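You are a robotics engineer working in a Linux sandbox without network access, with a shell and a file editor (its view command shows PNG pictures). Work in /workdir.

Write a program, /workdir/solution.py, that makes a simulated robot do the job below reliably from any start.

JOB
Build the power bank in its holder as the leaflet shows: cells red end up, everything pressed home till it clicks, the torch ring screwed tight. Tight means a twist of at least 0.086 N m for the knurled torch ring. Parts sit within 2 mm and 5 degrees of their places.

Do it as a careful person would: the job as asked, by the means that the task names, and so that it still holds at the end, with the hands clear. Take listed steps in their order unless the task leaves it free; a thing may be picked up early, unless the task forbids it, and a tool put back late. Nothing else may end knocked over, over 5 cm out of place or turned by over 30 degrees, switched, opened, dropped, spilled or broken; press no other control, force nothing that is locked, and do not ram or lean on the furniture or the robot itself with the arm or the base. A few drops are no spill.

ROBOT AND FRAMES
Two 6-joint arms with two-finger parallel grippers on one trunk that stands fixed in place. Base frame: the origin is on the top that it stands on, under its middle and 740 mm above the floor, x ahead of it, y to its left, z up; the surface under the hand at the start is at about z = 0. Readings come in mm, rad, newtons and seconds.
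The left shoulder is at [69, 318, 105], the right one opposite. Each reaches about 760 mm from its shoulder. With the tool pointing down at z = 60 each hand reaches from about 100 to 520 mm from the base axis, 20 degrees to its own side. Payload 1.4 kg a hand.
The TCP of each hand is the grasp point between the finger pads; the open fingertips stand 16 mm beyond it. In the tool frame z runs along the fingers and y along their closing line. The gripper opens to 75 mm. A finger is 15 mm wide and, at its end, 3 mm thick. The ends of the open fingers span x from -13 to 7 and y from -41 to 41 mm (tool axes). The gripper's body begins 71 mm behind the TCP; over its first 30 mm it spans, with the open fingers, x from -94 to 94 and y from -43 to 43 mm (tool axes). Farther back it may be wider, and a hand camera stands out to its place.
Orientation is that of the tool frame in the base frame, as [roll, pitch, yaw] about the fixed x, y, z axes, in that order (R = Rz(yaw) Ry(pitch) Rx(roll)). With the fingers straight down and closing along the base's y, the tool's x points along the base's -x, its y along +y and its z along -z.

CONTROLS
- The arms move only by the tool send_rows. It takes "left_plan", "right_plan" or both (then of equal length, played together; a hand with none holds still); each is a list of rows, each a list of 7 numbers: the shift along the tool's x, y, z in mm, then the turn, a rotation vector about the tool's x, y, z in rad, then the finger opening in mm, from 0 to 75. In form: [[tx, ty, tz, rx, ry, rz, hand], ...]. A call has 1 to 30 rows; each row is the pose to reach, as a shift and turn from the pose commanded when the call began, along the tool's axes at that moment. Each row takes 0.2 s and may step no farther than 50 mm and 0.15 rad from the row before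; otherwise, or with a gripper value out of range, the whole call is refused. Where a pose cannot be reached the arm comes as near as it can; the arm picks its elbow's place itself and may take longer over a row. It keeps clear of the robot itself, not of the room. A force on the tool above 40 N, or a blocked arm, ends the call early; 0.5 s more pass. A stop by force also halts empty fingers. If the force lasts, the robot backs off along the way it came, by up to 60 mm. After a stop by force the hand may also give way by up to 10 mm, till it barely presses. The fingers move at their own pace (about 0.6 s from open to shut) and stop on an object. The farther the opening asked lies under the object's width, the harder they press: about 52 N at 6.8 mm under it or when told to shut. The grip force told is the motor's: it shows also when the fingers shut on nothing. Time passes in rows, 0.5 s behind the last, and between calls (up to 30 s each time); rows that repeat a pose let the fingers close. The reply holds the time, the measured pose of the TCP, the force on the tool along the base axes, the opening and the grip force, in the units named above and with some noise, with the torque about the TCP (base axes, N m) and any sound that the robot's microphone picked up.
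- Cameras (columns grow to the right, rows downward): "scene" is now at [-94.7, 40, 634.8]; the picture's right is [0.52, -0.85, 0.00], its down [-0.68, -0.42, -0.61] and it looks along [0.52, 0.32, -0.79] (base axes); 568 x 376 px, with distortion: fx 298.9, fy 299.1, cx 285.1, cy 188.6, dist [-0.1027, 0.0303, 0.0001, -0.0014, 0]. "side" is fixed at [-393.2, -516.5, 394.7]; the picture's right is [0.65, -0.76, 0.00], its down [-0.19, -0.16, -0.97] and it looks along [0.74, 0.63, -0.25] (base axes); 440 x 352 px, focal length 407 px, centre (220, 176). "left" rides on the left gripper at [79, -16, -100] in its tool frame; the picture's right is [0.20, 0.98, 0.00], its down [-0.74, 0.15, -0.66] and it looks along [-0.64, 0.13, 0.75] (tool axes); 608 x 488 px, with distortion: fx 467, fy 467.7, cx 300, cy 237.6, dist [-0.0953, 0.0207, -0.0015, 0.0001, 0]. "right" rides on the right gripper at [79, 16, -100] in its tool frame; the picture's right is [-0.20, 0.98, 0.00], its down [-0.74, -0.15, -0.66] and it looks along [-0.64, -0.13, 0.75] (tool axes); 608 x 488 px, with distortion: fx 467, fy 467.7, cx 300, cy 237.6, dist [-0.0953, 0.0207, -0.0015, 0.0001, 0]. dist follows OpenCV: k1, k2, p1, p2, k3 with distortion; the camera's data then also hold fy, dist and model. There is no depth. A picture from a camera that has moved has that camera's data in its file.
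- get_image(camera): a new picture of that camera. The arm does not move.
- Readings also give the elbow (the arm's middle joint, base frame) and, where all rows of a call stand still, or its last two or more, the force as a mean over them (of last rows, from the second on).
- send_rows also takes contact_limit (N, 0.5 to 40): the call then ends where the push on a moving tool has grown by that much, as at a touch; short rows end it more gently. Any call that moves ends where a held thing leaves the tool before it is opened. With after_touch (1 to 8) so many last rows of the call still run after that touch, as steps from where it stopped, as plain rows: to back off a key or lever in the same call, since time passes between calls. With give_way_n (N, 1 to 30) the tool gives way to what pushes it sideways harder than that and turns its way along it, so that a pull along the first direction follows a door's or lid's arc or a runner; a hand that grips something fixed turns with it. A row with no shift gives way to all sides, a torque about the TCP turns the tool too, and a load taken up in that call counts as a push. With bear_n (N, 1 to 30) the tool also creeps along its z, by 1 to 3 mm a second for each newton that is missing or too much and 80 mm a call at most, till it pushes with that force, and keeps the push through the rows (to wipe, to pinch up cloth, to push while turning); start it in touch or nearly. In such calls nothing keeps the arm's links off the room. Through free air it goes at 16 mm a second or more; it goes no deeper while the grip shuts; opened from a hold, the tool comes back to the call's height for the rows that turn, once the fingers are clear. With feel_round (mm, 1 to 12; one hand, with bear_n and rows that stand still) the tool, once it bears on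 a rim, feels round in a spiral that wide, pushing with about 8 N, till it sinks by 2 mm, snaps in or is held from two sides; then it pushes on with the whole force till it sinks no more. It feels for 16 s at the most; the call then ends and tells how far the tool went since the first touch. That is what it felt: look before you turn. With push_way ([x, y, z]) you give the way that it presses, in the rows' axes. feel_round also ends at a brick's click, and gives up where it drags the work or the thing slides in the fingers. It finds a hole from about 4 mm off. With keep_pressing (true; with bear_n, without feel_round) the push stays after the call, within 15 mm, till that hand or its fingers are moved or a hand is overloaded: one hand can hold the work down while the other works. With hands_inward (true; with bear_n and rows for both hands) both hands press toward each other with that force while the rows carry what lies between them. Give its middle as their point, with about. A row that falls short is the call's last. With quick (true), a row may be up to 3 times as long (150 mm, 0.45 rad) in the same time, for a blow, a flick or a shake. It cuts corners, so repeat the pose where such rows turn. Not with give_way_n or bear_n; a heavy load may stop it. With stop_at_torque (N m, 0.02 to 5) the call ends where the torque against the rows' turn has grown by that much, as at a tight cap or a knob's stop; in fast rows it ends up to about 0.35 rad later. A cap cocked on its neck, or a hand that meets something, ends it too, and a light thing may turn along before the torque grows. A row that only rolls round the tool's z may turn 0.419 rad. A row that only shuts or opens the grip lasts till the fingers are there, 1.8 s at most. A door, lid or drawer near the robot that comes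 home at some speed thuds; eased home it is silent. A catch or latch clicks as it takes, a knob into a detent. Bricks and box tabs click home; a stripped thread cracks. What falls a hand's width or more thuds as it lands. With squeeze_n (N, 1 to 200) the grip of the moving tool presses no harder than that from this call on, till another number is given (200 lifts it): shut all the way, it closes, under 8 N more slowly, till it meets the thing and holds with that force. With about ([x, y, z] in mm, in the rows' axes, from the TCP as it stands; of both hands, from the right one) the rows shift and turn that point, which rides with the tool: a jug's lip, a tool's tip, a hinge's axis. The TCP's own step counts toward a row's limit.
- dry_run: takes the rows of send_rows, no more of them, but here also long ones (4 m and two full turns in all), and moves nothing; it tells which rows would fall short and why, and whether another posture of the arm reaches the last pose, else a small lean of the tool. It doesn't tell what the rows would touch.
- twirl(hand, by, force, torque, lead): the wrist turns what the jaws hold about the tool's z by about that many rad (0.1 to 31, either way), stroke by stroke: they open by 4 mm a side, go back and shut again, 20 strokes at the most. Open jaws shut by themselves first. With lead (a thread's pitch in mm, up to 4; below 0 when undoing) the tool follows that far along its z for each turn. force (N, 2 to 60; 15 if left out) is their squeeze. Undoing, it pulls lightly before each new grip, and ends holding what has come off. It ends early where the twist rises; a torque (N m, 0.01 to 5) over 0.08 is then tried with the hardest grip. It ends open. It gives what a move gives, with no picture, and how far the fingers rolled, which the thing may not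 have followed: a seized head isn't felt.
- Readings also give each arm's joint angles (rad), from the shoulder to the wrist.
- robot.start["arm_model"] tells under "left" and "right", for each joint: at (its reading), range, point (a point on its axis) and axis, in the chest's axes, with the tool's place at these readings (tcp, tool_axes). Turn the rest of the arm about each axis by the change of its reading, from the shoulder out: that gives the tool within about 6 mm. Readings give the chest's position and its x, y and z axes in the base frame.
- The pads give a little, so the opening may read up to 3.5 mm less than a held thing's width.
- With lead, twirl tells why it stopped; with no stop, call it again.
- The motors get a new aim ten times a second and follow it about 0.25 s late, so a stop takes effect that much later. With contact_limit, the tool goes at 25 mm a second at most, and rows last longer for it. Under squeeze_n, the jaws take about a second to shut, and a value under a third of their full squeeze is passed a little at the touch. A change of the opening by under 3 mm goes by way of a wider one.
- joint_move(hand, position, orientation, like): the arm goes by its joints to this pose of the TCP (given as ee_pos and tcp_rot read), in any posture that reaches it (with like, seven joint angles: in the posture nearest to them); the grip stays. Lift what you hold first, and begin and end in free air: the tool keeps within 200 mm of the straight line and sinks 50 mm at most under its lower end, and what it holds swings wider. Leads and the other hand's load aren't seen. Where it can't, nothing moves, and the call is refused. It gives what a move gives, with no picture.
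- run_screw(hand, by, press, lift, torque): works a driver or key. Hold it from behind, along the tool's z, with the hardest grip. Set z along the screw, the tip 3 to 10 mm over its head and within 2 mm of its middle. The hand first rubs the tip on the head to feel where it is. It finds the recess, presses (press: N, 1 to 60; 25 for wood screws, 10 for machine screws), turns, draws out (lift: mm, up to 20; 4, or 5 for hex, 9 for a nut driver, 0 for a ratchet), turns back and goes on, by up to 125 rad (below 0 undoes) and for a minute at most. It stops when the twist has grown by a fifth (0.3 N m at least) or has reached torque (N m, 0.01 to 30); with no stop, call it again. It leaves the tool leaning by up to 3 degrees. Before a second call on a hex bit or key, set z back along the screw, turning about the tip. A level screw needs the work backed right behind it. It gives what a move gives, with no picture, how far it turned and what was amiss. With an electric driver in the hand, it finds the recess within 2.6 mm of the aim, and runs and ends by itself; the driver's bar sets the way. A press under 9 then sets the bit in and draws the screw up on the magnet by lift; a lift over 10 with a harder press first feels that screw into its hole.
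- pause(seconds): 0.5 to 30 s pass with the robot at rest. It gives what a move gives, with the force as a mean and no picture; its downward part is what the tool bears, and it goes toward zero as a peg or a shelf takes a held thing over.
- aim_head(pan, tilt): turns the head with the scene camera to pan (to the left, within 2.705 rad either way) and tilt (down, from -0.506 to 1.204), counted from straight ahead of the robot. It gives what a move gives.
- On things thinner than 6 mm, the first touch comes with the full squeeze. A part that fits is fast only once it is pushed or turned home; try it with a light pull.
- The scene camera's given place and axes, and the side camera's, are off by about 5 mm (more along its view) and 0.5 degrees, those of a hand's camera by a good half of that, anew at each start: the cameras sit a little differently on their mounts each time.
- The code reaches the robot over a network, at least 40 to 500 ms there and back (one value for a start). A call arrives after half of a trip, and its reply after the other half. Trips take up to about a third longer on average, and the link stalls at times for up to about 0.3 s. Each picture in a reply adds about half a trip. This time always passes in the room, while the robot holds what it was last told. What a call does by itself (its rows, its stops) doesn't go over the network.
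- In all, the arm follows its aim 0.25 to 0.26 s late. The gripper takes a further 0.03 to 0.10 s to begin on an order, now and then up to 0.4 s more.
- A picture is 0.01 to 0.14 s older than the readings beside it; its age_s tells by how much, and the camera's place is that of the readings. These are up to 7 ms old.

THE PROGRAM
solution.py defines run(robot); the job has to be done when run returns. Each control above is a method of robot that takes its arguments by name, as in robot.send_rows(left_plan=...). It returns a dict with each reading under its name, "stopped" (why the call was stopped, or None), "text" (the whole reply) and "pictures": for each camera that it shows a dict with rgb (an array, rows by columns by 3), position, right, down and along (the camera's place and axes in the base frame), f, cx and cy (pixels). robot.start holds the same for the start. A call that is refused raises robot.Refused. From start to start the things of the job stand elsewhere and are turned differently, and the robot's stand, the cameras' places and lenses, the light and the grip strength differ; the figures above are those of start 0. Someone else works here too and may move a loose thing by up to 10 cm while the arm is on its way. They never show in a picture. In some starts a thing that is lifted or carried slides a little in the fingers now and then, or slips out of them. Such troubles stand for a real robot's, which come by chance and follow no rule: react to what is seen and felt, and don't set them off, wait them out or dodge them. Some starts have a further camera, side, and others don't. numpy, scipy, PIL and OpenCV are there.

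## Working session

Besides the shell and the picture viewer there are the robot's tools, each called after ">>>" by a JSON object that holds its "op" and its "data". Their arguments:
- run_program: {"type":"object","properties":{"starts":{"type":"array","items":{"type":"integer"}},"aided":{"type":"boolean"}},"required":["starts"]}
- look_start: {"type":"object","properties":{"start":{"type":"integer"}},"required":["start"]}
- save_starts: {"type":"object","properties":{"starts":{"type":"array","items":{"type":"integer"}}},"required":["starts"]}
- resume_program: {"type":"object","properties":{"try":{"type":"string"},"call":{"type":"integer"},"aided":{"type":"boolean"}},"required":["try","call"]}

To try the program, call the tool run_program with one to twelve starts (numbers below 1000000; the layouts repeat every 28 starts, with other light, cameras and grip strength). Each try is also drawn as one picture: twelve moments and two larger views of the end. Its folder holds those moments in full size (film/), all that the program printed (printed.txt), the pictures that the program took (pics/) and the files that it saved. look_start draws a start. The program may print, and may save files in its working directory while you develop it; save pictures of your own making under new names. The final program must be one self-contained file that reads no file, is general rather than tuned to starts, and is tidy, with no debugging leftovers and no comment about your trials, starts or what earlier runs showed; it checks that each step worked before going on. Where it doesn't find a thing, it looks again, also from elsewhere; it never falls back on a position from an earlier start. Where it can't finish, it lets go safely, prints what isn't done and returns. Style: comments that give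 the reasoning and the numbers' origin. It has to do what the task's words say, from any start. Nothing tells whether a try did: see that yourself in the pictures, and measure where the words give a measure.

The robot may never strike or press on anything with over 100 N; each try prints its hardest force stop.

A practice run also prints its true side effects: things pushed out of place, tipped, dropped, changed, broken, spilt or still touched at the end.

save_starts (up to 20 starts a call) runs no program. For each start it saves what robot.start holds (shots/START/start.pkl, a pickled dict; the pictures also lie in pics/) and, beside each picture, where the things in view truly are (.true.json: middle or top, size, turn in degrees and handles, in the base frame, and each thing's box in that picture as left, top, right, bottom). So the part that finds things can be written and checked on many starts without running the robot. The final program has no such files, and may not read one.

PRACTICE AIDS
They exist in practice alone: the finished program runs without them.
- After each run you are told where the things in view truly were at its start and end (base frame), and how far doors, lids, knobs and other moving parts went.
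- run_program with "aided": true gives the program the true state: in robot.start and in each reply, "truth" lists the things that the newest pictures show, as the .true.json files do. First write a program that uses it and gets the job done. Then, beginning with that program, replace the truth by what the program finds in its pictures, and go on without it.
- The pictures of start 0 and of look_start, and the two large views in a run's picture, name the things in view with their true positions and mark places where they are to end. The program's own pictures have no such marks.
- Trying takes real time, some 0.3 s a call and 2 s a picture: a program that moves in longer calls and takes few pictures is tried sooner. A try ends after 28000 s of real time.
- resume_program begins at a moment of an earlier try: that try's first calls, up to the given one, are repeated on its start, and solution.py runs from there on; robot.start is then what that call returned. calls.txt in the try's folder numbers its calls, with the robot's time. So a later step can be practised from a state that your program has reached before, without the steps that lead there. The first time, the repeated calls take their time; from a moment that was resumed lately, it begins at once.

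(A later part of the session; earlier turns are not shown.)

```bash
cd /workdir && cat src/70_job.py
```

```text
# ----------------------------------------------------------------------------
# The job.
# ----------------------------------------------------------------------------
# A step of the leaflet. Heights are those of the part's underside over the table: where it is stopped if it misses
# (entries), how much deeper it can go while held, and where it ends. It still goes in from play mm off.
# force makes it click; 0 if it only lies there.
# Last come where the fingertips can press on it: their places along it, its height there and their opening.
Step = collections.namedtuple("Step", "kind entries depth seat play force spots top opening")
STEPS = (Step(BLUE_PLATE, (20.8,), 0, 11, 1.4, 0, (10.5, -31.5, 31.5), 2, 0),
         Step(GREY_SPACER, (18.2,), 4, 13, 1, 12, (10.5, -31.5, 31.5), 10, 0),
         *[Step(CELL, (23,), 3, 13, 1.2, 16, (0, 0, 0), 64, 0)] * CELL.count,
         Step(ORANGE_SPACER, (77.5,), 3.5, 70.5, 1.2, 14, (10.5, -31.5, 31.5), 10, 16),
         Step(RED_PLATE, (85.5,), 2.7, 80.5, 1, 0, (10.5, -31.5, 31.5), 2, 16),
         Step(BOARD, (85.5,), 2.5, 83, 1, 14, (10.5, -10.5), 6, 0),
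         Step(SLEEVE, (80.5, 18.2), 4, 13.5, 1, 14, (), 80, 0),
         Step(COVER, (92,), 3.5, 88, 0.8, 16, (0, 0), 18, 20),
         Step(REFLECTOR, (106,), 4, 98, 0.7, 0, (0, 0), 10, 10),
         Step(RING, (106.5,), 3.3, 103.7, 0.6, 0, (), 12, 0))
RING_HOME = 99  # the ring's height when it is screwed down, three turns after its thread takes
TIGHT = 0.086  # N m


class Job(Handler):
    unheard = False  # whether the last part gave no click; the next click may then be its own, so the next part is pushed harder

    def facings(self):
        """The ways along the holder (1, -1 or both) in which the hands face with the least turn of their wrists."""
        return {1 if arm.outward(self.holder)[0] @ self.holder[:3, 0] > 0 else -1 for arm in self.arms}

    def places(self, step):
        """Where a step's part belongs, in the holder's frame, in each way that the hand may face."""
        if step.kind is CELL:
            # Row by row, away from the camera first, so that no cell hides the next one's foot.
            free = [at for at in GRID if all(apart(shift(*at), thing.pose) > 9 for thing in self.built if thing.kind is CELL)]
            return [flat(*min(free, key=lambda at: (at[1], -way * at[0])), step.seat, np.arccos(way)) for way in self.facings]
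        place = shift(z=step.seat)
        if step.kind in (RED_PLATE, BOARD):  # they go on the pins of the orange spacer, which sways with the cells
            spacer = next(thing.pose for thing in self.built if thing.kind is ORANGE_SPACER)
            place = flat(*spacer[:2, 3], step.seat, yaw_of(spacer))
        return self.turnings(step.kind, [place])

    def look_past(self, arm):
        """Measures the work, and in the same picture the held thing unless the cells hide its lower end."""
        T = inv(self.holder) @ arm.pose
        cells = [thing.box for thing in self.built if thing.kind is CELL]
        self.weigh_up(arm, not self.behind((T @ arm.model.mount)[:3, 3], [(T @ arm.held)[:3, 3]], cells)[0])
        self.fix(arm, arm.view)

    def peek(self, arm, goal):
        """A large part hides the work under it. So the hand first stops aside, where edges that run both ways show."""
        over = shift(z=max(14, self.stack + 9 - goal[2, 3])) @ goal

        def shown(offset):
            camera = inv(self.holder) @ over @ shift(*offset) @ inv(arm.held) @ arm.model.mount
            edges = self.work_edges(camera[:3, 3])
            edges = edges[arm.view.sees(arm.view.project(apply(inv(camera), edges[:, :3])), 8)]
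            return min(24, *(edges[:, 6:8] ** 2).sum(0)) - np.hypot(*offset) / 25

        for offset in sorted(itertools.product((0, -25, -50, -75), (0, -45, 45, -65, 65, -85, 85)), key=shown, reverse=True):
            T = over @ shift(*offset) @ inv(arm.held)
            if arm.room(T) > -0.1 and arm.travel(arm.aloft(arm.leaning(T), over[2, 3], arm.load), self.ceiling):
                self.look_past(arm)
                break
        arm.follow([arm.aloft(arm.leaning(over @ inv(arm.held)), over[2, 3], arm.load)], 0.6)

    def sink_beside(self, arm, goal):
        """Stops the held cell 11 mm above the others to see how it hangs, and brings its foot straight down toward goal."""
        self.travel(arm, arm.leaning(shift(z=66) @ goal @ inv(arm.held), arm.held))
        self.look_past(arm)
        arm.follow([arm.leaning(inv(arm.local) @ shift(z=z) @ goal @ inv(arm.held), arm.held) for z in (63, 62, 61, 55, 45, 30, 14)], 0.4)

    def enter(self, arm, step, goal):
        """Brings the held part over goal and lowers it by the step's depth. Each miss tells where the opening is not;
        the next aim is where it then most likely is. The camera is least sure along x, its line of sight."""
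        kind, depth, offsets = step.kind, step.depth, np.array(around(0.3, 10))
        odds = (1 + ((offsets / (1.7, 1.3)) ** 2).sum(1)) ** -2.5

        def takes(offset):
            return np.exp(-((offsets - offset) ** 2).sum(1) / (2 * step.play ** 2))

        for _ in range(12):
            aim = goal @ shift(*max(offsets, key=lambda offset: odds @ takes(offset)))
            for _ in range(3):
                arm.follow([arm.above(aim @ inv(arm.held), 5.5)], 0.25)
                self.look_past(arm)
                trimmed = arm.local @ arm.model.tool(arm.q + arm.need(arm.held, aim)[0]) @ arm.held
                if tilt_of(inv(aim) @ trimmed) < 1.2 * DEG and self.sunk(arm, goal) < -1.5:
                    break
                log(" tilted", tilt_of(inv(aim) @ trimmed) / DEG, self.sunk(arm, goal))  #D
            arm.line_up(arm.held, aim, 0.45, (3 if kind.round else 0.35) * DEG)
            arm.lower(arm.held, aim @ shift(z=-depth), free=False)
            if self.sunk(arm, goal) < 0.6 * depth and not arm.clicked:
                arm.push(4, TIP, 1)
            log(" entered", vec(inv(goal) @ arm.pose @ arm.held), arm.clicked)  #D
            if self.sunk(arm, goal) > 0.45 * depth or arm.clicked or not depth:
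                return
            log(" MISSED")  #D
            if kind is REFLECTOR:  # only now that it rests on the neck is it known how low it hangs
                arm.held = inv(arm.pose) @ shift(z=self.sunk(arm, goal)) @ arm.pose @ arm.held
            odds *= 1 - 0.8 * takes((inv(goal) @ arm.pose @ arm.held)[:2, 3])
            arm.lower(arm.held, aim @ shift(z=4), free=False)
        raise Trouble(f"the {kind.name} does not go in")

    @staticmethod
    def sunk(arm, goal):
        return goal[2, 3] - (arm.pose @ arm.held)[2, 3]

    def touch(self, arm, spot, opening=0):
        """Sets the fingertips on a spot, given in the holder's frame. Gives the pose that they were to take."""
        goal = flat(*apply(self.holder, spot), yaw_of(arm.pose @ DOWN)) @ DOWN
        arm.rise(goal[2, 3] + 8, 0.3)
        arm.opening = opening
        arm.follow([arm.above(goal @ inv(TIP), 6)], 0.3)
        arm.line_up(TIP, goal, 1.5, 5 * DEG)
        arm.lower(TIP, shift(z=-1.5) @ goal, free=False)
        return goal

    def press(self, arm, step, place, proud):
        """Presses on a part, here and there and each time harder, till it clicks.
        Tells whether the fingertips found it at its right height, which they feel to about a millimetre."""
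        heights = []
        for count, along in enumerate(step.spots):
            self.touch(arm, apply(place, (along, 0, step.top + proud)), step.opening)
            before = arm.pose @ TIP  #D
            arm.push(max(step.force, 4) * (1 + 0.3 * count), TIP, (arm.pose @ TIP)[2, 3] - step.seat - step.top)
            heights.append((arm.pose @ TIP)[2, 3] - step.seat - step.top)
            log(" pressed", (inv(self.holder) @ before)[:3, 3], "to", (inv(self.holder) @ arm.pose @ TIP)[:3, 3], arm.clicked)  #D
            if arm.clicked:
                break
        return max(np.abs(heights), default=np.inf) < 1.2

    def view_work(self, arm, place, size):
        """A picture of a box in the work, with the hand empty."""
        picture = self.look_over(arm, (self.holder @ place, size), yaw_of(arm.pose @ DOWN))
        self.fix(arm, picture)
        return picture

    def locate(self, picture, part):
        """A part's pose in the holder's frame as the picture shows it, or None if it is not there."""
        kind, guess = part.kind, inv(picture.pose) @ self.holder @ part.pose
        edges = {CELL: cell_top_edges, REFLECTOR: seated_reflector_edges}.get(kind, kind.edges)
        prior = spread(2, 2, 3, 3, 3, 2) if edges is kind.edges else spread(4, 4, 0.1, 0.1, 0.1, 1)  # one small circle tells no height
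        fit = best_fit(picture, edges, guess, prior, (5, 14), ((0, 0, 0), (0, 0, 5)))
        keep(self.busy, picture, kind.name, fit=fit.pose)  #D
        log(" measure", kind.name, round(fit.share, 2), vec(inv(guess) @ fit.pose), truly(self.holder @ part.pose, kind) if kind is not CELL else "")  #D
        return part.pose @ inv(guess) @ fit.pose if fit.share > 0.5 else None

    def sits(self, arm, part):
        """Looks at a part in the work. Tells whether it sits in its place, and gives its pose."""
        seen = self.locate(self.view_work(arm, *part.box), part)
        return seen is not None and np.linalg.norm((seen - part.pose)[:3, 3]) < 1.8 and tilt_of(seen) < 3 * DEG, seen

    def set_in(self, arm, step, place):
        """Brings the held part into its place, pushes it home if the fingers have room, and lets go.
        Gives how far it then stands proud."""
        kind = step.kind
        goals = [self.holder @ place @ shift(z=entry - step.seat) for entry in step.entries]
        neighbours = [(place - thing.pose)[:2, 3] for thing in self.built if kind is thing.kind and apart(place, thing.pose) < 25]
        if step.entries[0] > 60:
            self.peek(arm, goals[0])
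        elif neighbours:  # a cell comes down 4 mm farther from its neighbours, as the gap between them is only 3 mm
            self.sink_beside(arm, self.holder @ shift(*sum(neighbours) / 5) @ inv(self.holder) @ goals[0])
        else:
            self.travel(arm, arm.leaning(shift(z=14) @ goals[0] @ inv(arm.held)))
        arm.clicked = False
        for goal in goals:
            if self.sunk(arm, goal) < -20:
                arm.straight(shift(z=9) @ goal @ inv(arm.held), pace=0.3, free=False)
            self.enter(arm, step, goal)
        if step.force and not any(abs(way[1]) > 10 for way in neighbours):
            for force in (step.force, 1.5 * step.force):
                arm.push(force, arm.held @ shift(z=kind.tip), -self.sunk(arm, self.holder @ place))
                log(" pushed", force, vec(inv(self.holder @ place) @ arm.pose @ arm.held), arm.clicked)  #D
                if arm.clicked and not self.unheard:
                    break
        proud = -self.sunk(arm, self.holder @ place)
        arm.let_go(2.5 if kind is CELL else 12)
        return proud

    def put_in(self, step):
        kind, places = step.kind, self.places(step)
        if kind is ORANGE_SPACER:
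            self.right_cells()
        goals = [self.holder @ place @ shift(z=step.entries[0] - step.seat) for place in places]
        grip = self.fetch(kind, goals)
        arm, place = grip.arm, next(place for place, goal in zip(places, goals) if goal is grip.goal)
        for _ in range(3):
            proud = self.set_in(arm, step, place)
            part = Thing(kind, place, merit=0)
            self.built.append(part)
            if step.force and not arm.clicked:
                self.press(arm, step, place, proud)
            if kind is CELL and arm.clicked:
                return  # they are looked at when all are in
            (seated, seen), down = self.sits(arm, part), False
            if not seated:
                down = self.press(arm, step, place, 8 if seen is None else max(0, seen[2, 3] - step.seat) + 30 * tilt_of(seen))
                seated, seen = self.sits(arm, part)
            if seated or down or arm.clicked:
                part.merit, part.pose = 1, seen if seated and kind is ORANGE_SPACER else place
                self.unheard = step.force and not arm.clicked
                return
            self.built.remove(part)
            if seen is None:
                break
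            self.seen.append(Thing(kind, self.holder @ seen))
            self.pick(self.seen[-1], grip._replace(yaw=0))
        raise Trouble(f"the {kind.name} does not sit in its place")

    def right_cells(self):
        """A cell's top has a millimetre of play, but one that was brushed may lean farther, and the spacer takes only 1.5 mm.
        The fingertips draw it back, aiming a little beyond, as the soft wrist gives way."""
        arm, cells = self.busy, [thing for thing in self.built if thing.kind is CELL]
        for _ in range(5):
            picture = self.view_work(arm, np.eye(4), (102, 39, 77))
            tops = [(cell.pose, self.locate(picture, cell)) for cell in cells]
            leaning = [(place, seen) for place, seen in tops if seen is not None and apart(place, seen) > 1.6]
            for place, seen in sorted(leaning, key=lambda pair: -apart(*pair)):
                self.touch(arm, seen[:3, 3] + (0, 0, 64))
                start, way = arm.pose @ TIP, (self.holder @ (place - seen))[:3, 3] * (1, 1, 0)
                for beyond in (1.5, 3):
                    short = way - (arm.pose @ TIP - start)[:3, 3] * (1, 1, 0)
                    log("  drag", way, short)  #D
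                    if short @ way > np.linalg.norm(way):
                        arm.straight(shift(*short * (1 + beyond / np.linalg.norm(short))) @ arm.pose, pace=0.1, free=False, bear=5)
                arm.push(1, TIP, 0)
            if not leaning:
                break

    def screw(self, arm, ring):
        """Turns the ring down its thread (1.5 mm a turn) in half turns, with a light squeeze, so that the pads slip
        before anything can strip. Near the end it goes in short steps, as pads that slip for long run off the ring.
        Once it stops, it is twisted with the hardest grip."""
        def hold(angle):
            height = max(RING_HOME, ring.pose[2, 3] - 1.5 * (90 - angle) / 360)
            return flat(*(self.holder @ ring.pose)[:2, 3], height, arm.bearing(self.holder) + angle * DEG) @ hold_at(0, RING.tip + 1)

        def arc(start, end):
            return [arm.leaning(inv(arm.local) @ hold(angle)) for angle in np.linspace(start, end, int(abs(end - start) / 8) + 2)[1:]]

        def take_hold():
            picture = arm.look()
            self.fix(arm, picture)
            seen = self.locate(picture, ring)
            if seen is not None:
                ring.pose = shift(*seen[:3, 3])
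            arm.line_up(TIP, hold(90) @ TIP, 1, 4 * DEG)
            if abs((arm.pose - hold(90))[2, 3]) > 1.5:
                arm.lower(TIP, hold(90) @ TIP)

        self.travel(arm, arm.leaning(shift(z=18) @ hold(90)), 50)
        arm.straight(hold(90), pace=0.2)
        self.again = take_hold, arc, hold  #D
        stopped = False
        for _ in range(20):
            take_hold()
            if stopped:
                arm.grip(0, squeeze_n=200)
                borne = [arm.twist(4 * TIGHT) for _ in range(3)]
                log("  borne", np.array(borne), vec(inv(hold(90)) @ arm.pose), arm.width)  #D
                if min(borne[1:]) > 2 * TIGHT and arm.width > RING.size[1] - 4:
                    return arm.grip(50)
                arm.grip(40)
            arm.grip(0, squeeze_n=15)
            stride = 30 if ring.pose[2, 3] < RING_HOME + 2 else 90
            for angle in range(90 - stride, -91, -stride):
                felt = -arm.STIFFNESS[5] * arm.follow(arc(angle + stride, angle), free=False, bear=2)[5]
                log("  turned", angle, round(felt, 2), vec(inv(hold(angle)) @ arm.pose), arm.reply[arm.hand + "_wrist_torque"], arm.width)  #D
                stopped = felt > TIGHT and stride == 30
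                if stopped:
                    break
            arm.grip(50)
            arm.follow(arc(angle, 90))
        raise Trouble("the torch ring does not come tight")

    def persist(self, action, *arguments):
        """Does something, and begins anew after a trouble, till the same one has come five times.
        Two searches in vain are enough."""
        count, troubles = len(self.built), []
        while True:
            try:
                if troubles and self.busy:
                    self.recover()
                    del self.built[count:]
                return action(*arguments)
            except Exception as trouble:  # also a refused call, or a picture that leaves a fit nothing to work on
                log("TROUBLE", trouble if isinstance(trouble, Trouble) else "BUG " + repr(trouble), [(f.name, f.lineno) for f in traceback.extract_tb(trouble.__traceback__)])  #D
                troubles.append(str(trouble))
                if troubles.count(str(trouble)) == (2 if isinstance(trouble, NotFound) else 5) or len(troubles) == 10:
                    raise

    def work(self):
        steps = list(STEPS)
        try:
            self.persist(self.find_holder)
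            self.persist(self.take_stock)
            log(' '.join(f"{t.kind.name[:4]}({t.pose[0,3]:.0f},{t.pose[1,3]:.0f},{t.pose[2,3]:.0f};{yaw_of(t.pose)/DEG:.0f})" for t in self.things))  #D
            pickle.dump((self.holder, [(t.kind.name, t.pose) for t in self.things]), open('things.pkl', 'wb'))  #D
            while steps:
                log("===", steps[0].kind.name, "t", max(a.reply["clock"] for a in self.arms), "call", self.robot.n)  #D
                self.persist(self.put_in, steps[0])
                if steps[0].kind is RING:
                    self.persist(self.screw, self.busy, self.built[-1])
                del steps[0]
            print("The power bank is built and the torch ring is tight.")
        except Exception as trouble:
            print(f"Stopped, as {trouble}. Not done:", ", ".join(step.kind.name for step in steps))
        self.withdraw()

    def withdraw(self):
        """Puts down whatever is held, and takes the hand away from the work."""
        for _ in range(3):
            try:
                if self.busy:
                    self.recover()
                return self.park()
            except Exception as trouble:
                print(f"The hand is not clear yet, as {trouble}.")


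def run(robot):
    Job(robot).work()
```

```bash
cd /workdir && cat src/60_plan.py
```

```text
# ----------------------------------------------------------------------------
# Picking things up.
# ----------------------------------------------------------------------------
# A way to take a thing. The tool's pose hold counts from the thing's frame turned by yaw, which is to end at goal.
# So does slab, the frame of what the pads press on, across its y axis; that is width thick.
Grip = collections.namedtuple("Grip", "cost arm yaw hold slab width opening goal")
# What can be gripped if a thing lies too far off to be taken by its sides: one of the sleeve's long walls,
# the board's sockets and the cover's neck. Their slab, their width, and the fingertips' height.
HANDLES = {SLEEVE: (shift(y=25.4), 2, 66), BOARD: (flat(40, 0, 0, 90 * DEG), 9, 7.5), COVER: (turn(2, 90 * DEG), 26, 11.5)}


def hold_at(along, height, pitch=0.0):
    """The tool's pose with its fingertips there, closing across the x axis and pitched about the closing line."""
    return shift(along, 0, height) @ turn(1, -pitch) @ DOWN @ shift(z=-TIP[2, 3])


def corner_at(along, height, pitch):
    """As hold_at, for the lowest corner of the fingers, with which they grip or touch when they lean."""
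    x, _, z = min(apply(hold_at(0, 0, pitch), [HEEL, *FINGER]), key=lambda point: point[2])
    return hold_at(along - x * min(1, abs(pitch) / (30 * DEG)), height - z, pitch)


def holds(thing, steep):
    """The holds on a thing, each with a cost and with the openings that suit it: best in the middle and upright.
    Steep ones reach farther out or farther in, but the camera then cannot guide the thing into its place."""
    kind = thing.kind
    tip = 0.3 if kind.tip < 0 and thing.pose[2, 3] < 7 else kind.tip  # a thin plate that lies flat on the table
    pitches = (0, 10, -10, 20) + (-20, 30, -30, 38, -40, 46) * (steep or kind is LYING_CELL)
    alongs = (0,) if kind.round else (0, -15, 15) + ((-38, 38) if kind.tip < 0 else (-28, 28)) * steep
    rolls = (0,) + (-10, 10, -18, 18) * (steep and kind is SLEEVE)  # the tall sleeve nearly rights itself between the pads
    ways = [(turn(2, side * DEG), kind.size[1], tip, along, roll, pitch, 0)
            for side, along, roll, pitch in itertools.product(range(0, kind.period, 180), alongs, rolls, pitches)]
    if steep and kind in HANDLES:
        slab, width, tip = HANDLES[kind]
        if kind is SLEEVE:  # a thin wall leaves room for more roll; with more pitch the inner finger would lie on the rim
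            rolls, pitches = rolls + (-26, 26, -34, 34), [pitch for pitch in pitches if abs(pitch) <= 30]
        ways += [(slab @ turn(2, side), width, tip, 0, roll, pitch, 5) for side, roll, pitch in itertools.product((0, np.pi), rolls, pitches)]
    for slab, width, tip, along, roll, pitch, cost in ways:
        cramped = kind in (REFLECTOR, RING) and abs(pitch) >= 30
        if cramped and pitch < 0:  # next to the arm's base every millimetre counts
            along, tip = 7, 1
        middle = shift(z=(tip + kind.size[2]) / 2)
        hold = slab @ middle @ turn(0, roll * DEG) @ inv(middle) @ corner_at(along, tip, pitch * DEG)
        if Bench.clearance(apply(hold, BODY), [(np.eye(4), kind.size)]) > 6:
            cost += abs(pitch) / 7 + abs(along) / 10 + abs(roll) / 5
            yield cost, hold, slab, width, (min(width + 30, OPEN),) if kind is SLEEVE else (width + 16, width + 9)
            for side in (-1, 1) * cramped:  # wide open, one finger reaches farther, and sweeps the thing in as it shuts
                yield cost + 0.5, shift(y=side * ((OPEN - width) / 2 - 7)) @ hold, slab, width, (OPEN,)


def crowding(arm, T):
    """A cost for the hand coming near the head's post or its own arm's base, where more and more poses are refused.
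    How near the base dry_run lets it come depends on the hand's yaw: nearest when the camera passes beside the base."""
    reach, ahead = arm.outward(T)[1], turn(2, -arm.bearing(T)) @ T @ DOWN
    yaw = yaw_of(ahead) / DEG * (1 if arm.hand == "left" else -1)
    nearest = np.interp(yaw, (-105, -75, -45, -15, 0, 15, 32, 60, 105), (164, 140, 136, 160, 160, 132, 105, 120, 148))
    nearest = min(nearest - 110 * min(ahead[0, 2], 0.4) * np.cos(yaw * DEG) ** 2, max(205 - T[2, 3], 100))
    return max(0.0, nearest + 25 - reach) ** 2 / 200 + max(0.0, 70 - Bench.clearance(apply(T, BODY), ROBOT[:2])) ** 2 / 400


def strain(arm, T):
    """A cost for working at this tool pose and just above it, which grows as a joint nears its end."""
    room = min(arm.room(T), arm.room(shift(z=15) @ T))
    if room < 0.05 or arm.room(shift(*8 * arm.outward(T)[0]) @ shift(z=15) @ T) < 0 or apply(T, BODY)[:, 2].min() < 8:
        return np.inf
    return 12 * max(0.0, 0.25 - room) + crowding(arm, T)


class Handler(Bench):
    def end_cost(self, arm, goal, hold, width, boxes):
        """A cost for letting a thing go at goal. Outside the holder the opened hand must keep clear of these boxes."""
        cost = strain(arm, goal @ hold)
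        if cost < np.inf and apart(goal, self.holder) > 55:
            gap = self.clearance(apply(goal @ hold, hand_points(width + 22)), boxes)
            cost += 0.02 * max(0, 20 - gap) ** 2 if gap > 4 else np.inf
        return cost

    def grips(self, thing, goals, steep=False, ignored=None):
        """The ways to take a thing and bring it to one of the goals, the best first."""
        kind, found, everything = thing.kind, [], self.obstacles(thing, ignored)
        boxes = [box for box in everything if self.clearance([thing.pose[:3, 3]], [box]) < 220]
        if kind.tip < 0 and self.tray:  # the fingertips may touch the tray's floor to get a thin plate
            boxes = [box for box in boxes if box is not self.tray[0]]
        loose = [other.box for other in self.things if other not in (thing, ignored) and other.kind is not RACK]
        top = kind.corners[kind.corners[:, 2] > 0] * (0.8, 0.6, 1)
        if min(self.clearance(apply(thing.pose @ shift(z=z), top), loose) for z in (2, 6)) < 0:
            return []  # something lies on it
        spare = shift(z=7 * (kind is LYING_CELL))  # the fingertips may touch what a fallen cell lies on
        for arm, (cost, hold, slab, width, openings) in itertools.product(self.arms, holds(thing, steep)):
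            yaws = np.arange(0, 360, kind.period) * DEG + kind.round * (arm.bearing(thing.pose) - yaw_of(thing.pose))
            starts = [(yaw, strain(arm, thing.pose @ turn(2, yaw) @ hold)) for yaw in yaws]
            ends = [self.end_cost(arm, goal, hold, width, everything) for goal in goals] if min(effort for _, effort in starts) < np.inf else []
            for yaw, effort in starts:
                T = thing.pose @ turn(2, yaw) @ hold
                effort += cost + min(ends, default=np.inf) + (arm is not self.busy) + 2 * (arm is not self.arms[0])
                effort += 6 * sum(abs(to_vec(inv(T) @ U) / (8, 8, 8, 0.2, 0.2, 0.2)).max() < 1 for U in thing.missed)
                for narrow, opening in enumerate(openings if effort < np.inf else ()):
                    descent = [shift(*arm.outward(T)[0] * out + (0, 0, 12 + 1.8 * out)) @ T for out in np.arange(0, arm.ducked(T), 12) + 12]
                    gap = min(self.clearance(apply(spare @ U, hand_points(opening)), boxes) for U in [T, *descent])
                    if gap > 1.5:
                        total = effort + 3 * narrow + 0.1 * max(0, 11 - gap) ** 2 + 0.2 * abs(arm.joints(T)[5])
                        found.append(Grip(total, arm, yaw, hold, slab, width, opening, goals[np.argmin(ends)]))
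                    if gap > 11:
                        break
        return sorted(found, key=lambda grip: grip.cost)

    def allowed(self, plans):
        """Of plans (anything, an arm, its tool poses and its opening) the first in which the robot is not in its own way.
        One that is much like a refused one is passed over."""
        refused = []
        for plan, arm, poses, opening in plans:
            postures = [arm.joints(T) for T in poses if arm.room(T) > 0.02]
            if len(refused) < 30 and not any(abs(postures[0] - q).max() < 6 * DEG for q in refused):
                self.use(arm)
                if arm.can_reach(postures, opening, self.ceiling):
                    return plan
                refused.append(postures[0])
        return None

    @staticmethod
    def elbow_room(arm, T):
        """Tool poses 4 mm all round this one and on the way down to it."""
        inward = -5 * arm.outward(T)[0]
        offsets = [(0, 0, 20), (4, 0, 0), (0, 4, 0), (-4, 0, 0), (0, -4, 0)] + [inward + (0, 0, z) for z in (12, 26)]
        return [shift(*offset) @ T for offset in offsets]

    def choose(self, thing, grips):
        """The first of the grips that the robot allows."""
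        return self.allowed((grip, grip.arm, self.elbow_room(grip.arm, thing.pose @ turn(2, grip.yaw) @ grip.hold), grip.opening) for grip in grips)

    def look_over(self, arm, box, yaw, slant=0):
        """A picture that shows the top of a box clear of the fingers and of the sleeve: from near by,
        at least slant degrees off the vertical, and if it can be with the hand turned by yaw."""
        (pose, size), lens, hand = box, self.lenses[arm], hand_points(OPEN)
        points = apply(pose, [(x * (size[0] / 2 + 4), y * (size[1] / 2 + 4), size[2]) for x, y in around(1)])
        height, views = max(self.ceiling + 2, points[0, 2] + 28), []
        screens = [screen for screen in [thing.box for thing in self.known(SLEEVE)] + self.holder_boxes() if apart(screen[0], pose) > 55]
        yaws = [yaw, *arm.bearing(pose) + np.array([0, -60, 60, -110, 110]) * DEG]
        for turned, back, aside in itertools.product(yaws, (0, 20, 40, 65, 95, 130), (0, -45, 45, -90, 90)):
            try:
                q = arm.aloft(arm.leaning(flat(*pose[:2, 3], 0, turned) @ shift(-back, aside) @ hold_at(0, height)), self.ceiling, hand)
            except Trouble:
                continue
            T = arm.model.tool(q)
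            eye = (T @ arm.model.mount)[:3, 3]
            shown = lens.sees(lens.project(apply(inv(T @ arm.model.mount), points)), 25) & ~self.behind(eye, points, screens)
            steep = max(0, slant - np.arctan2(np.hypot(*(eye - points[0])[:2]), eye[2] - points[0, 2]) / DEG)
            if self.clearance(apply(T, BODY), self.fixtures()) > 5:
                views.append((crowding(arm, T) + np.hypot(back, aside) / 40 + 2 * abs(wrap(turned - yaw)) + steep - 20 * shown.mean(), q))
        for _, q in sorted(views, key=lambda view: view[0])[:12]:
            picture = self.visit(arm, q)
            if picture:
                return picture
        raise Trouble("the robot itself is in the way")

    def inspect(self, thing, arm, yaw):
        """Looks at a thing from near by, as it may have been moved. Tells whether it is still there."""
        if thing.askew:
            return self.examine(thing, arm)
        picture = self.look_over(arm, thing.box, yaw, 30 * (thing.kind is REFLECTOR))  # from above its rim mirrors the dark hand
        before = thing.pose  #D
        there = thing in self.note(picture, thing)
        keep(arm, picture, thing.kind.name, fit=inv(picture.pose) @ thing.pose)  #D
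        log(" inspect", there, vec(thing.pose), "moved", (thing.pose - before)[:3, 3], "things", len(self.things))  #D
        if not there:
            self.lost.add(thing.kind)
            self.seen = [other for other in self.seen if other is not thing]
        return there

    def examine(self, cell, arm):
        """Looks from three sides at a cell that may lean or lie anyhow. Tells whether it is there, and stands or lies as was thought."""
        middle, views, pictures = apply(cell.pose, (0, 0, cell.kind.size[2] / 2)), [], []
        for yaw in arm.bearing(cell.pose) + np.array([0, -80, 80, 40, -40, -115, 115]) * DEG:
            pictures.append(self.look_over(arm, (flat(*middle[:2], middle[2] - 9, yaw), (60, 60, 18)), yaw))
            # The rays to one and the same red band meet.
            found = [streak for streak in self.strays(pictures[-1], cell)
                     if all(abs(np.cross(streak.ray, view.ray) @ (streak.eye - view.eye)) < 6 for view in views)]
            streak = min(found, key=lambda streak: np.linalg.norm(np.cross(middle - streak.eye, streak.ray)), default=None)
            keep(arm, pictures[-1], "stray")  #D
            if streak and (streak.whole or not views):
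                views += [streak] * int(streak.whole)
                middle = apply(cell_pose(views or [streak]), (0, 0, 32.5))
            log("  examine", len(found), len(views), middle)  #D
            if len(views) >= 3 and np.std([view.ray for view in views], axis=0).max() > 0.15 or len(pictures) > 2 and not views and not streak:
                break
        before = cell.kind
        if len(views) < 2:
            cell.kind, cell.merit = LYING_CELL, 0.0  # kept for this search, so that it goes on elsewhere
        elif cell_pose(views)[2, 2] > np.cos(35 * DEG):
            cell.kind, cell.pose = CELL, cell_pose(views)
            if tilt_of(cell.pose) < 5 * DEG:
                cell.pose, cell.askew = shift(*cell.top[:3, 3] - (0, 0, CELL.size[2])), False
        else:
            cell.kind, cell.pose = LYING_CELL, cell_pose(views) @ inv(TOPPLED)
            if tilt_of(cell.pose) < 5 * DEG:
                cell.pose = flat(*middle[:2], max(middle[2] - 9, 0), yaw_of(cell.pose))
        log(" examined", cell.kind.name, cell.merit, middle, vec(cell.pose), truly(shift(*middle), CELL))  #D
        for picture in pictures:
            self.note(picture)
        self.seen = [other for other in self.seen if other is cell or not other.askew or apart(other.pose, cell.pose) > 70]
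        return cell.merit > 0 and cell.kind is before

    def look_closely(self, thing, pose, grip):
        """A thing's pose, measured with the hand just over it. A leaning cell still fits an upright one's edges by half."""
        arm, kind, picture = grip.arm, thing.kind, grip.arm.look()
        fit = best_fit(picture, kind.edges, inv(picture.pose) @ pose, leeway(kind is BOARD or tilt_of(pose) > 3 * DEG), (4, 8, 20), kind.offsets)
        keep(arm, picture, kind.name, fit=fit.pose)  #D
        log(" close", round(fit.share, 2), fit.count, vec(inv(pose) @ picture.pose @ fit.pose))  #D
        if fit.share < (0.8 if kind is CELL and thing.tries < 2 else 0.45):
            thing.askew = kind is CELL
            raise Trouble(f"the {kind.name} is not where it was")
        pose = picture.pose @ fit.pose
        return self.feel_table(arm, picture, pose, grip.hold) if kind is REFLECTOR and pose[2, 3] < 20 else pose

    def pick(self, thing, grip):
        arm, kind = grip.arm, thing.kind
        log(" grip", round(grip.cost, 1), arm.hand, vec(grip.hold @ shift(z=16.6) @ DOWN), grip.opening, "q", arm.joints(thing.pose @ turn(2, grip.yaw) @ grip.hold) / DEG)  #D
        pose = thing.pose @ turn(2, grip.yaw)
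        over = max(14, kind.size[2] - (grip.hold @ TIP)[2, 3] + 8)
        thing.missed.append(pose @ grip.hold)
        self.travel(arm, arm.leaning(shift(z=over) @ pose @ grip.hold), grip.opening)
        if kind.edges:
            pose = self.look_closely(thing, pose, grip)
        thing.pose, thing.weight, goal = pose, 0.0, pose @ grip.hold
        arm.follow([arm.leaning(shift(z=z) @ goal) for z in np.arange(over - 3, 15, -20)] + [arm.joints(goal)], 0.22)
        for _ in range(4):
            arm.line_up(TIP, goal @ TIP, 1.5, 2 * DEG)
            if kind.size[2] < 10:  # a joint may still break loose, and a thin thing leaves no height to spare
                arm.grip(arm.opening)
            if abs((arm.pose - goal)[2, 3]) < 0.9:
                break
            arm.lower(TIP, goal @ TIP)
        if kind.tip < 0 and (pose[2, 3] < 7 or tilt_of(pose) > 6 * DEG):  # off its block, the fingertips must be right down beside it
            arm.grip(grip.width + 5)
            arm.touch_down([shift(z=z) @ arm.pose for z in (-5, -8)], 2)
        hold = inv(pose) @ arm.pose
        log(" at", vec(inv(grip.hold) @ hold))  #D
        arm.grip(0, squeeze_n=200)
        if not -4.5 < arm.width - grip.width < 1.5:
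            if arm.width > 1:  # shut fingers may stand on the thing, and would drag it as they open
                arm.grip(grip.opening)
            raise Trouble(f"the fingers missed the {kind.name}")
        thing.missed.pop()
        # The pads centre the thing and turn it square to them.
        hold = inv(grip.slab) @ hold
        along, _, height = apply(hold, (0, 0, TIP[2, 3]))
        arm.thing, arm.girth = thing, grip.width
        arm.held = inv(grip.slab @ hold_at(along, height, np.arctan2(hold[0, 2], -hold[2, 2])))
        self.seen.remove(thing)
        if kind is CELL and thing.askew:  # it may be wedged in its hole, and would lift the rack
            foot, righting = shift(*pose[:3, 3]), from_vec([0, 0, 0, *np.cross(pose[:3, 2], (0, 0, 1))])
            arm.straight(foot @ righting @ inv(foot) @ arm.pose, pace=0.15, free=False)
            thing.askew = False
        arm.rise(self.ceiling if crowding(arm, arm.pose) else arm.lowest + 26, 0.3)
        self.weigh_up(arm)

    @staticmethod
    def feel_table(arm, picture, pose, hold):
        """The camera cannot tell how far off a small mirror is, so the open fingers touch what it stands on.
        Gives its pose, moved along the line of sight to that height."""
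        pose = flat(*pose[:3, 3], yaw_of(pose))
        arm.touch_down([shift(z=z) @ pose @ hold for z in range(-10, -22, -3)])
        sight = pose[:3, 3] + (0, 0, REFLECTOR.size[2]) - picture.pose[:3, 3]
        log(" table", arm.lowest - pose[2, 3], arm.lowest)  #D
        return shift(*sight / sight[2] * (arm.lowest - pose[2, 3])) @ pose

    def weigh_up(self, arm, plain=True):
        """Measures how the thing sits in the fingers, if it is in plain view: it may slide along the pads, or turn between them."""
        kind, picture = arm.thing.kind, arm.look()
        if plain and kind.edges:
            J = twists(shift(z=-12) @ arm.held)
            prior = spread(3, 0.2, 0.03, 0.1, 0.1, 0.1) if kind is REFLECTOR else J.T @ spread(3, 0.3, 2, 1.5, 2, 0.5) @ J
            guess, slid = inv(arm.model.mount) @ arm.held, [(0, 0, -z) for z in np.arange(10, kind.size[2] - kind.tip, 10)]
            fit = best_fit(picture, kind.held_edges, guess, prior, (4, 14, 30), kind.offsets + slid)
            keep(arm, picture, kind.name, fit=fit.pose)  #D
            log(" held", round(fit.share, 2), fit.count, vec(inv(guess) @ fit.pose), arm.width)  #D
            slight = np.linalg.norm((fit.pose - guess)[:3, 3]) < 2.5
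            if fit.share > (0.5 if kind is REFLECTOR or kind is SLEEVE and slight else 0.7):  # these two mirror the room
                arm.held = arm.model.mount @ fit.pose
        blot(picture, apply(inv(arm.model.mount) @ arm.held, kind.corners), 4)
        arm.view = picture

    def free_spots(self, kind):
        """Poses on the bare table near the holder at which such a thing would lie clear of all else, the roomiest first."""
        spots, boxes = [], self.obstacles()
        for x, y in itertools.product(range(-180, 200, 20), range(-280, 300, 20)):
            middle = shift(x, y) @ shift(*self.holder[:2, 3])
            if middle[0, 3] > 130 and self.clearance([middle[:3, 3]], boxes) > kind.size[1] / 2 + 12:
                for yaw in range(0, kind.period, 30):
                    gap = self.clearance(apply(middle @ turn(2, yaw * DEG), kind.corners), boxes)
                    if gap > 12:
                        spots.append((np.hypot(x, y) / 10 - min(gap, 32), middle @ turn(2, yaw * DEG)))
        return [spot for _, spot in sorted(spots, key=lambda pair: pair[0])]

    @staticmethod
    def turnings(kind, poses):
        """These poses in all the turns in which a thing of this kind is the same."""
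        return [pose @ turn(2, yaw * DEG) for pose in poses for yaw in range(0, 360, max(30, kind.period))]

    def put_down(self, arm, spot):
        """Lowers the held thing till the table takes it, as it may have slid, and lets go."""
        thing, upright = arm.thing, tilt_of(spot) > 1  # a lying cell that is stood up
        self.travel(arm, arm.leaning(shift(z=22 if upright else 12) @ spot @ inv(arm.held)))
        self.weigh_up(arm)
        keep(arm, arm.view, "down")  #D
        arm.touch_down([shift(z=z) @ spot @ inv(arm.held) for z in range(12 if upright else 0, -12, -3)])
        thing.pose, thing.weight = arm.pose @ arm.held, 0.0
        log(" put down", vec(inv(spot) @ thing.pose), vec(spot), truly(spot @ TOPPLED, CELL))  #D
        self.seen.append(Thing(CELL, flat(*(thing.pose @ TOPPLED)[:2, 3])) if upright else thing)
        arm.let_go(22 if thing.kind in (CELL, LYING_CELL) else 12)

    def recover(self):
        """After a trouble: notes a thing that fell, gets clear, and puts down what is still held."""
        arm, thing = self.busy, self.busy.thing
        if thing and arm.width < 0.6 * arm.girth - 0.9:
            fell = arm.pose @ arm.held
            thing.pose, thing.weight, arm.thing = flat(*fell[:2, 3], thing.kind.rests[0], yaw_of(fell)), 0.0, None
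            thing.askew = thing.kind in (CELL, LYING_CELL)
            self.seen.append(thing)
            self.lost.add(thing.kind)
        arm.rise(self.ceiling, 0.6)
        if arm.astray:
            arm.learn_aim(5)
        if arm.thing:
            hold, boxes = inv(arm.held), self.obstacles()
            for spot in self.turnings(thing.kind, self.free_spots(thing.kind)):
                if self.end_cost(arm, spot, hold, arm.girth, boxes) < 3 and arm.can_reach([arm.joints(spot @ hold)], 0, self.ceiling):
                    return self.put_down(arm, spot)
            raise Trouble(f"there is no room to put the {thing.kind.name} down")

    def take(self, thing, goals, steep=False):
        """Looks at a thing, and picks it up if it is still there and can be brought to one of the goals. Gives the grip."""
        grip = self.choose(thing, self.grips(thing, goals, steep))
        arm = grip.arm if grip else min(self.arms, key=lambda arm: arm.outward(thing.pose)[1])
        if not self.inspect(thing, arm, yaw_of(thing.pose @ turn(2, grip.yaw) @ grip.hold @ DOWN) if grip else arm.bearing(thing.pose)):
            return None
        grip = self.choose(thing, [other for other in self.grips(thing, goals, steep) if other.arm is arm])
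        if grip:
            self.pick(thing, grip)
        return grip

    def shift_aside(self, thing, goals):
        """Carries a thing to a free spot; with goals, to one from which it can be brought to them. Tells whether it is gone."""
        spots = self.free_spots(thing.kind)
        if goals:
            dearest = 12 if thing.kind is LYING_CELL else 6
            spots = (spot for spot in spots[:150] if any(grip.cost < dearest for grip in self.grips(Thing(thing.kind, spot), goals, ignored=thing)))
        spots = self.turnings(thing.kind, itertools.islice(spots, 5 if thing.kind.round else 20))
        if not self.grips(thing, spots, True):
            return False
        grip = self.take(thing, spots, True)
        if grip:
            self.put_down(grip.arm, grip.goal)
        return bool(grip) or thing not in self.things

    def raking(self, thing, ignored=None):
        """The best way to draw a low thing 60 mm over the table, toward the middle of the arm's reach, with the shut fingertips
        on it: the arm, its pose and the draw. None if there is none. The thing may brush the tray, but nothing else."""
        arm, kind = min(self.arms, key=lambda arm: arm.outward(thing.pose)[1]), thing.kind
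        hand, boxes, plans = hand_points(0), self.obstacles(thing, ignored), []
        others = [box for box in boxes if not any(box is part for part in self.tray)]
        for heading in np.arange(0, 360, 20) * DEG if kind.size[2] < 20 else ():
            half, draw = (shift(length * np.cos(heading), length * np.sin(heading)) for length in (30, 60))
            gain = abs(arm.outward(thing.pose)[1] - 300) - abs(arm.outward(draw @ thing.pose)[1] - 300)
            swept = np.vstack([apply(part @ thing.pose, kind.corners) for part in (half, draw)])
            if self.clearance(swept, others) < 6 or gain < 15 and abs(arm.outward(thing.pose)[1] - 300) > 120:
                continue
            brushed = max(0, 3 - self.clearance(swept, self.tray[1:]))
            for along, pitch, yaw in itertools.product((0,) if kind.round else (-25, 0, 25), range(-44, 47, 10), (0, -30, 30)):
                T = flat(*apply(thing.top, (along, 0, 0)), arm.bearing(thing.pose) + yaw * DEG) @ corner_at(0, 0, pitch * DEG)
                cost = strain(arm, T) + strain(arm, draw @ T) + abs(pitch) / 10 + brushed - gain / 5
                if cost < np.inf and min(self.clearance(apply(part @ T, hand), boxes) for part in (np.eye(4), half, draw)) > 4:
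                    plans.append((cost, T, draw))
        plans.sort(key=lambda plan: plan[0])
        return self.allowed(((arm, T, draw), arm, [*self.elbow_room(arm, T), draw @ T], 0) for _, T, draw in plans)

    def rake(self, thing):
        """Draws a thing that cannot be gripped to a better place. Tells whether it could."""
        plan = self.raking(thing)
        if plan:
            arm, T, draw = plan
            log(" rake", thing.kind.name, vec(T @ TIP @ DOWN), draw[:2, 3])  #D
            self.travel(arm, arm.leaning(shift(z=14) @ T), 0)
            arm.touch_down([shift(z=z) @ T for z in range(-2, -12, -3)], 3)
            arm.straight(draw @ shift(z=-3) @ arm.pose, pace=0.15, free=False, bear=3)
            thing.pose, thing.weight = draw @ thing.pose, 0.0
        return bool(plan)

    def make_way(self, thing, goals):
        """Does something about a thing that cannot be brought to its goal as it lies: carries it elsewhere, or else rakes it.
        If a neighbour hinders that, the neighbour is carried off first."""
        def gripping(thing, ignored=None):
            return self.choose(thing, self.grips(thing, spots, True, ignored))

        log(" make way", thing.kind.name)  #D
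        if self.shift_aside(thing, goals):
            return
        spots = self.turnings(thing.kind, self.free_spots(thing.kind)[:5 if thing.kind.round else 20])
        neighbours = [other for other in sorted(self.things, key=lambda other: apart(other.pose, thing.pose))[1:5] if other.kind is not RACK]
        for way in (gripping, self.raking):
            if not way(thing) and any(way(thing, other) and self.shift_aside(other, None) for other in neighbours):
                return
        if not self.rake(thing):
            raise Trouble(f"the {thing.kind.name} cannot be gripped where it lies")

    def stand_up(self, cell):
        """The hand takes a lying cell leaning toward its red end, and leans the other way to set it down."""
        spots = []
        for spot in self.free_spots(CELL):
            if len(spots) < 14 and all(apart(spot, other) > 50 for other in spots):
                spots.append(spot)
        goals = [spot @ inv(TOPPLED) for spot in self.turnings(CELL, spots)]
        grip = self.take(cell, goals)
        if grip:
            self.put_down(grip.arm, grip.goal)
        elif cell in self.known(LYING_CELL):
            self.make_way(cell, goals)

    def fetch(self, kind, goals):
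        """Takes up a thing of this kind so that it can be brought to one of the goals. Gives the grip.
        A cell that may lean comes first, lest it fall; a lying one last, when the hand has room to lean, unless it is in the way."""
        def cost(thing):
            return min([grip.cost for grip in self.grips(thing, goals)] + [50]) + 5 * thing.tries - 70 * thing.askew + apart(thing.pose, self.holder) / 200

        near, self.seen = self.holder, [thing for thing in self.seen if thing.merit]
        for _ in range(10):
            self.search(kind, near)
            lying = [cell for cell in self.known(LYING_CELL) if not self.known(CELL) or self.clearance([cell.top[:3, 3]], self.holder_boxes()) < 25]
            if kind is CELL and lying:
                self.stand_up(lying[0])
                continue
            if not self.known(kind):
                raise NotFound(f"no {kind.name} was found")
            thing = min(self.known(kind), key=cost)
            near, thing.tries = thing.pose, thing.tries + 1
            grip = self.take(thing, goals)
            if grip:
                return grip
            if thing in self.known(kind):
                self.make_way(thing, goals)
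        raise Trouble(f"the {kind.name} could not be picked up")
```

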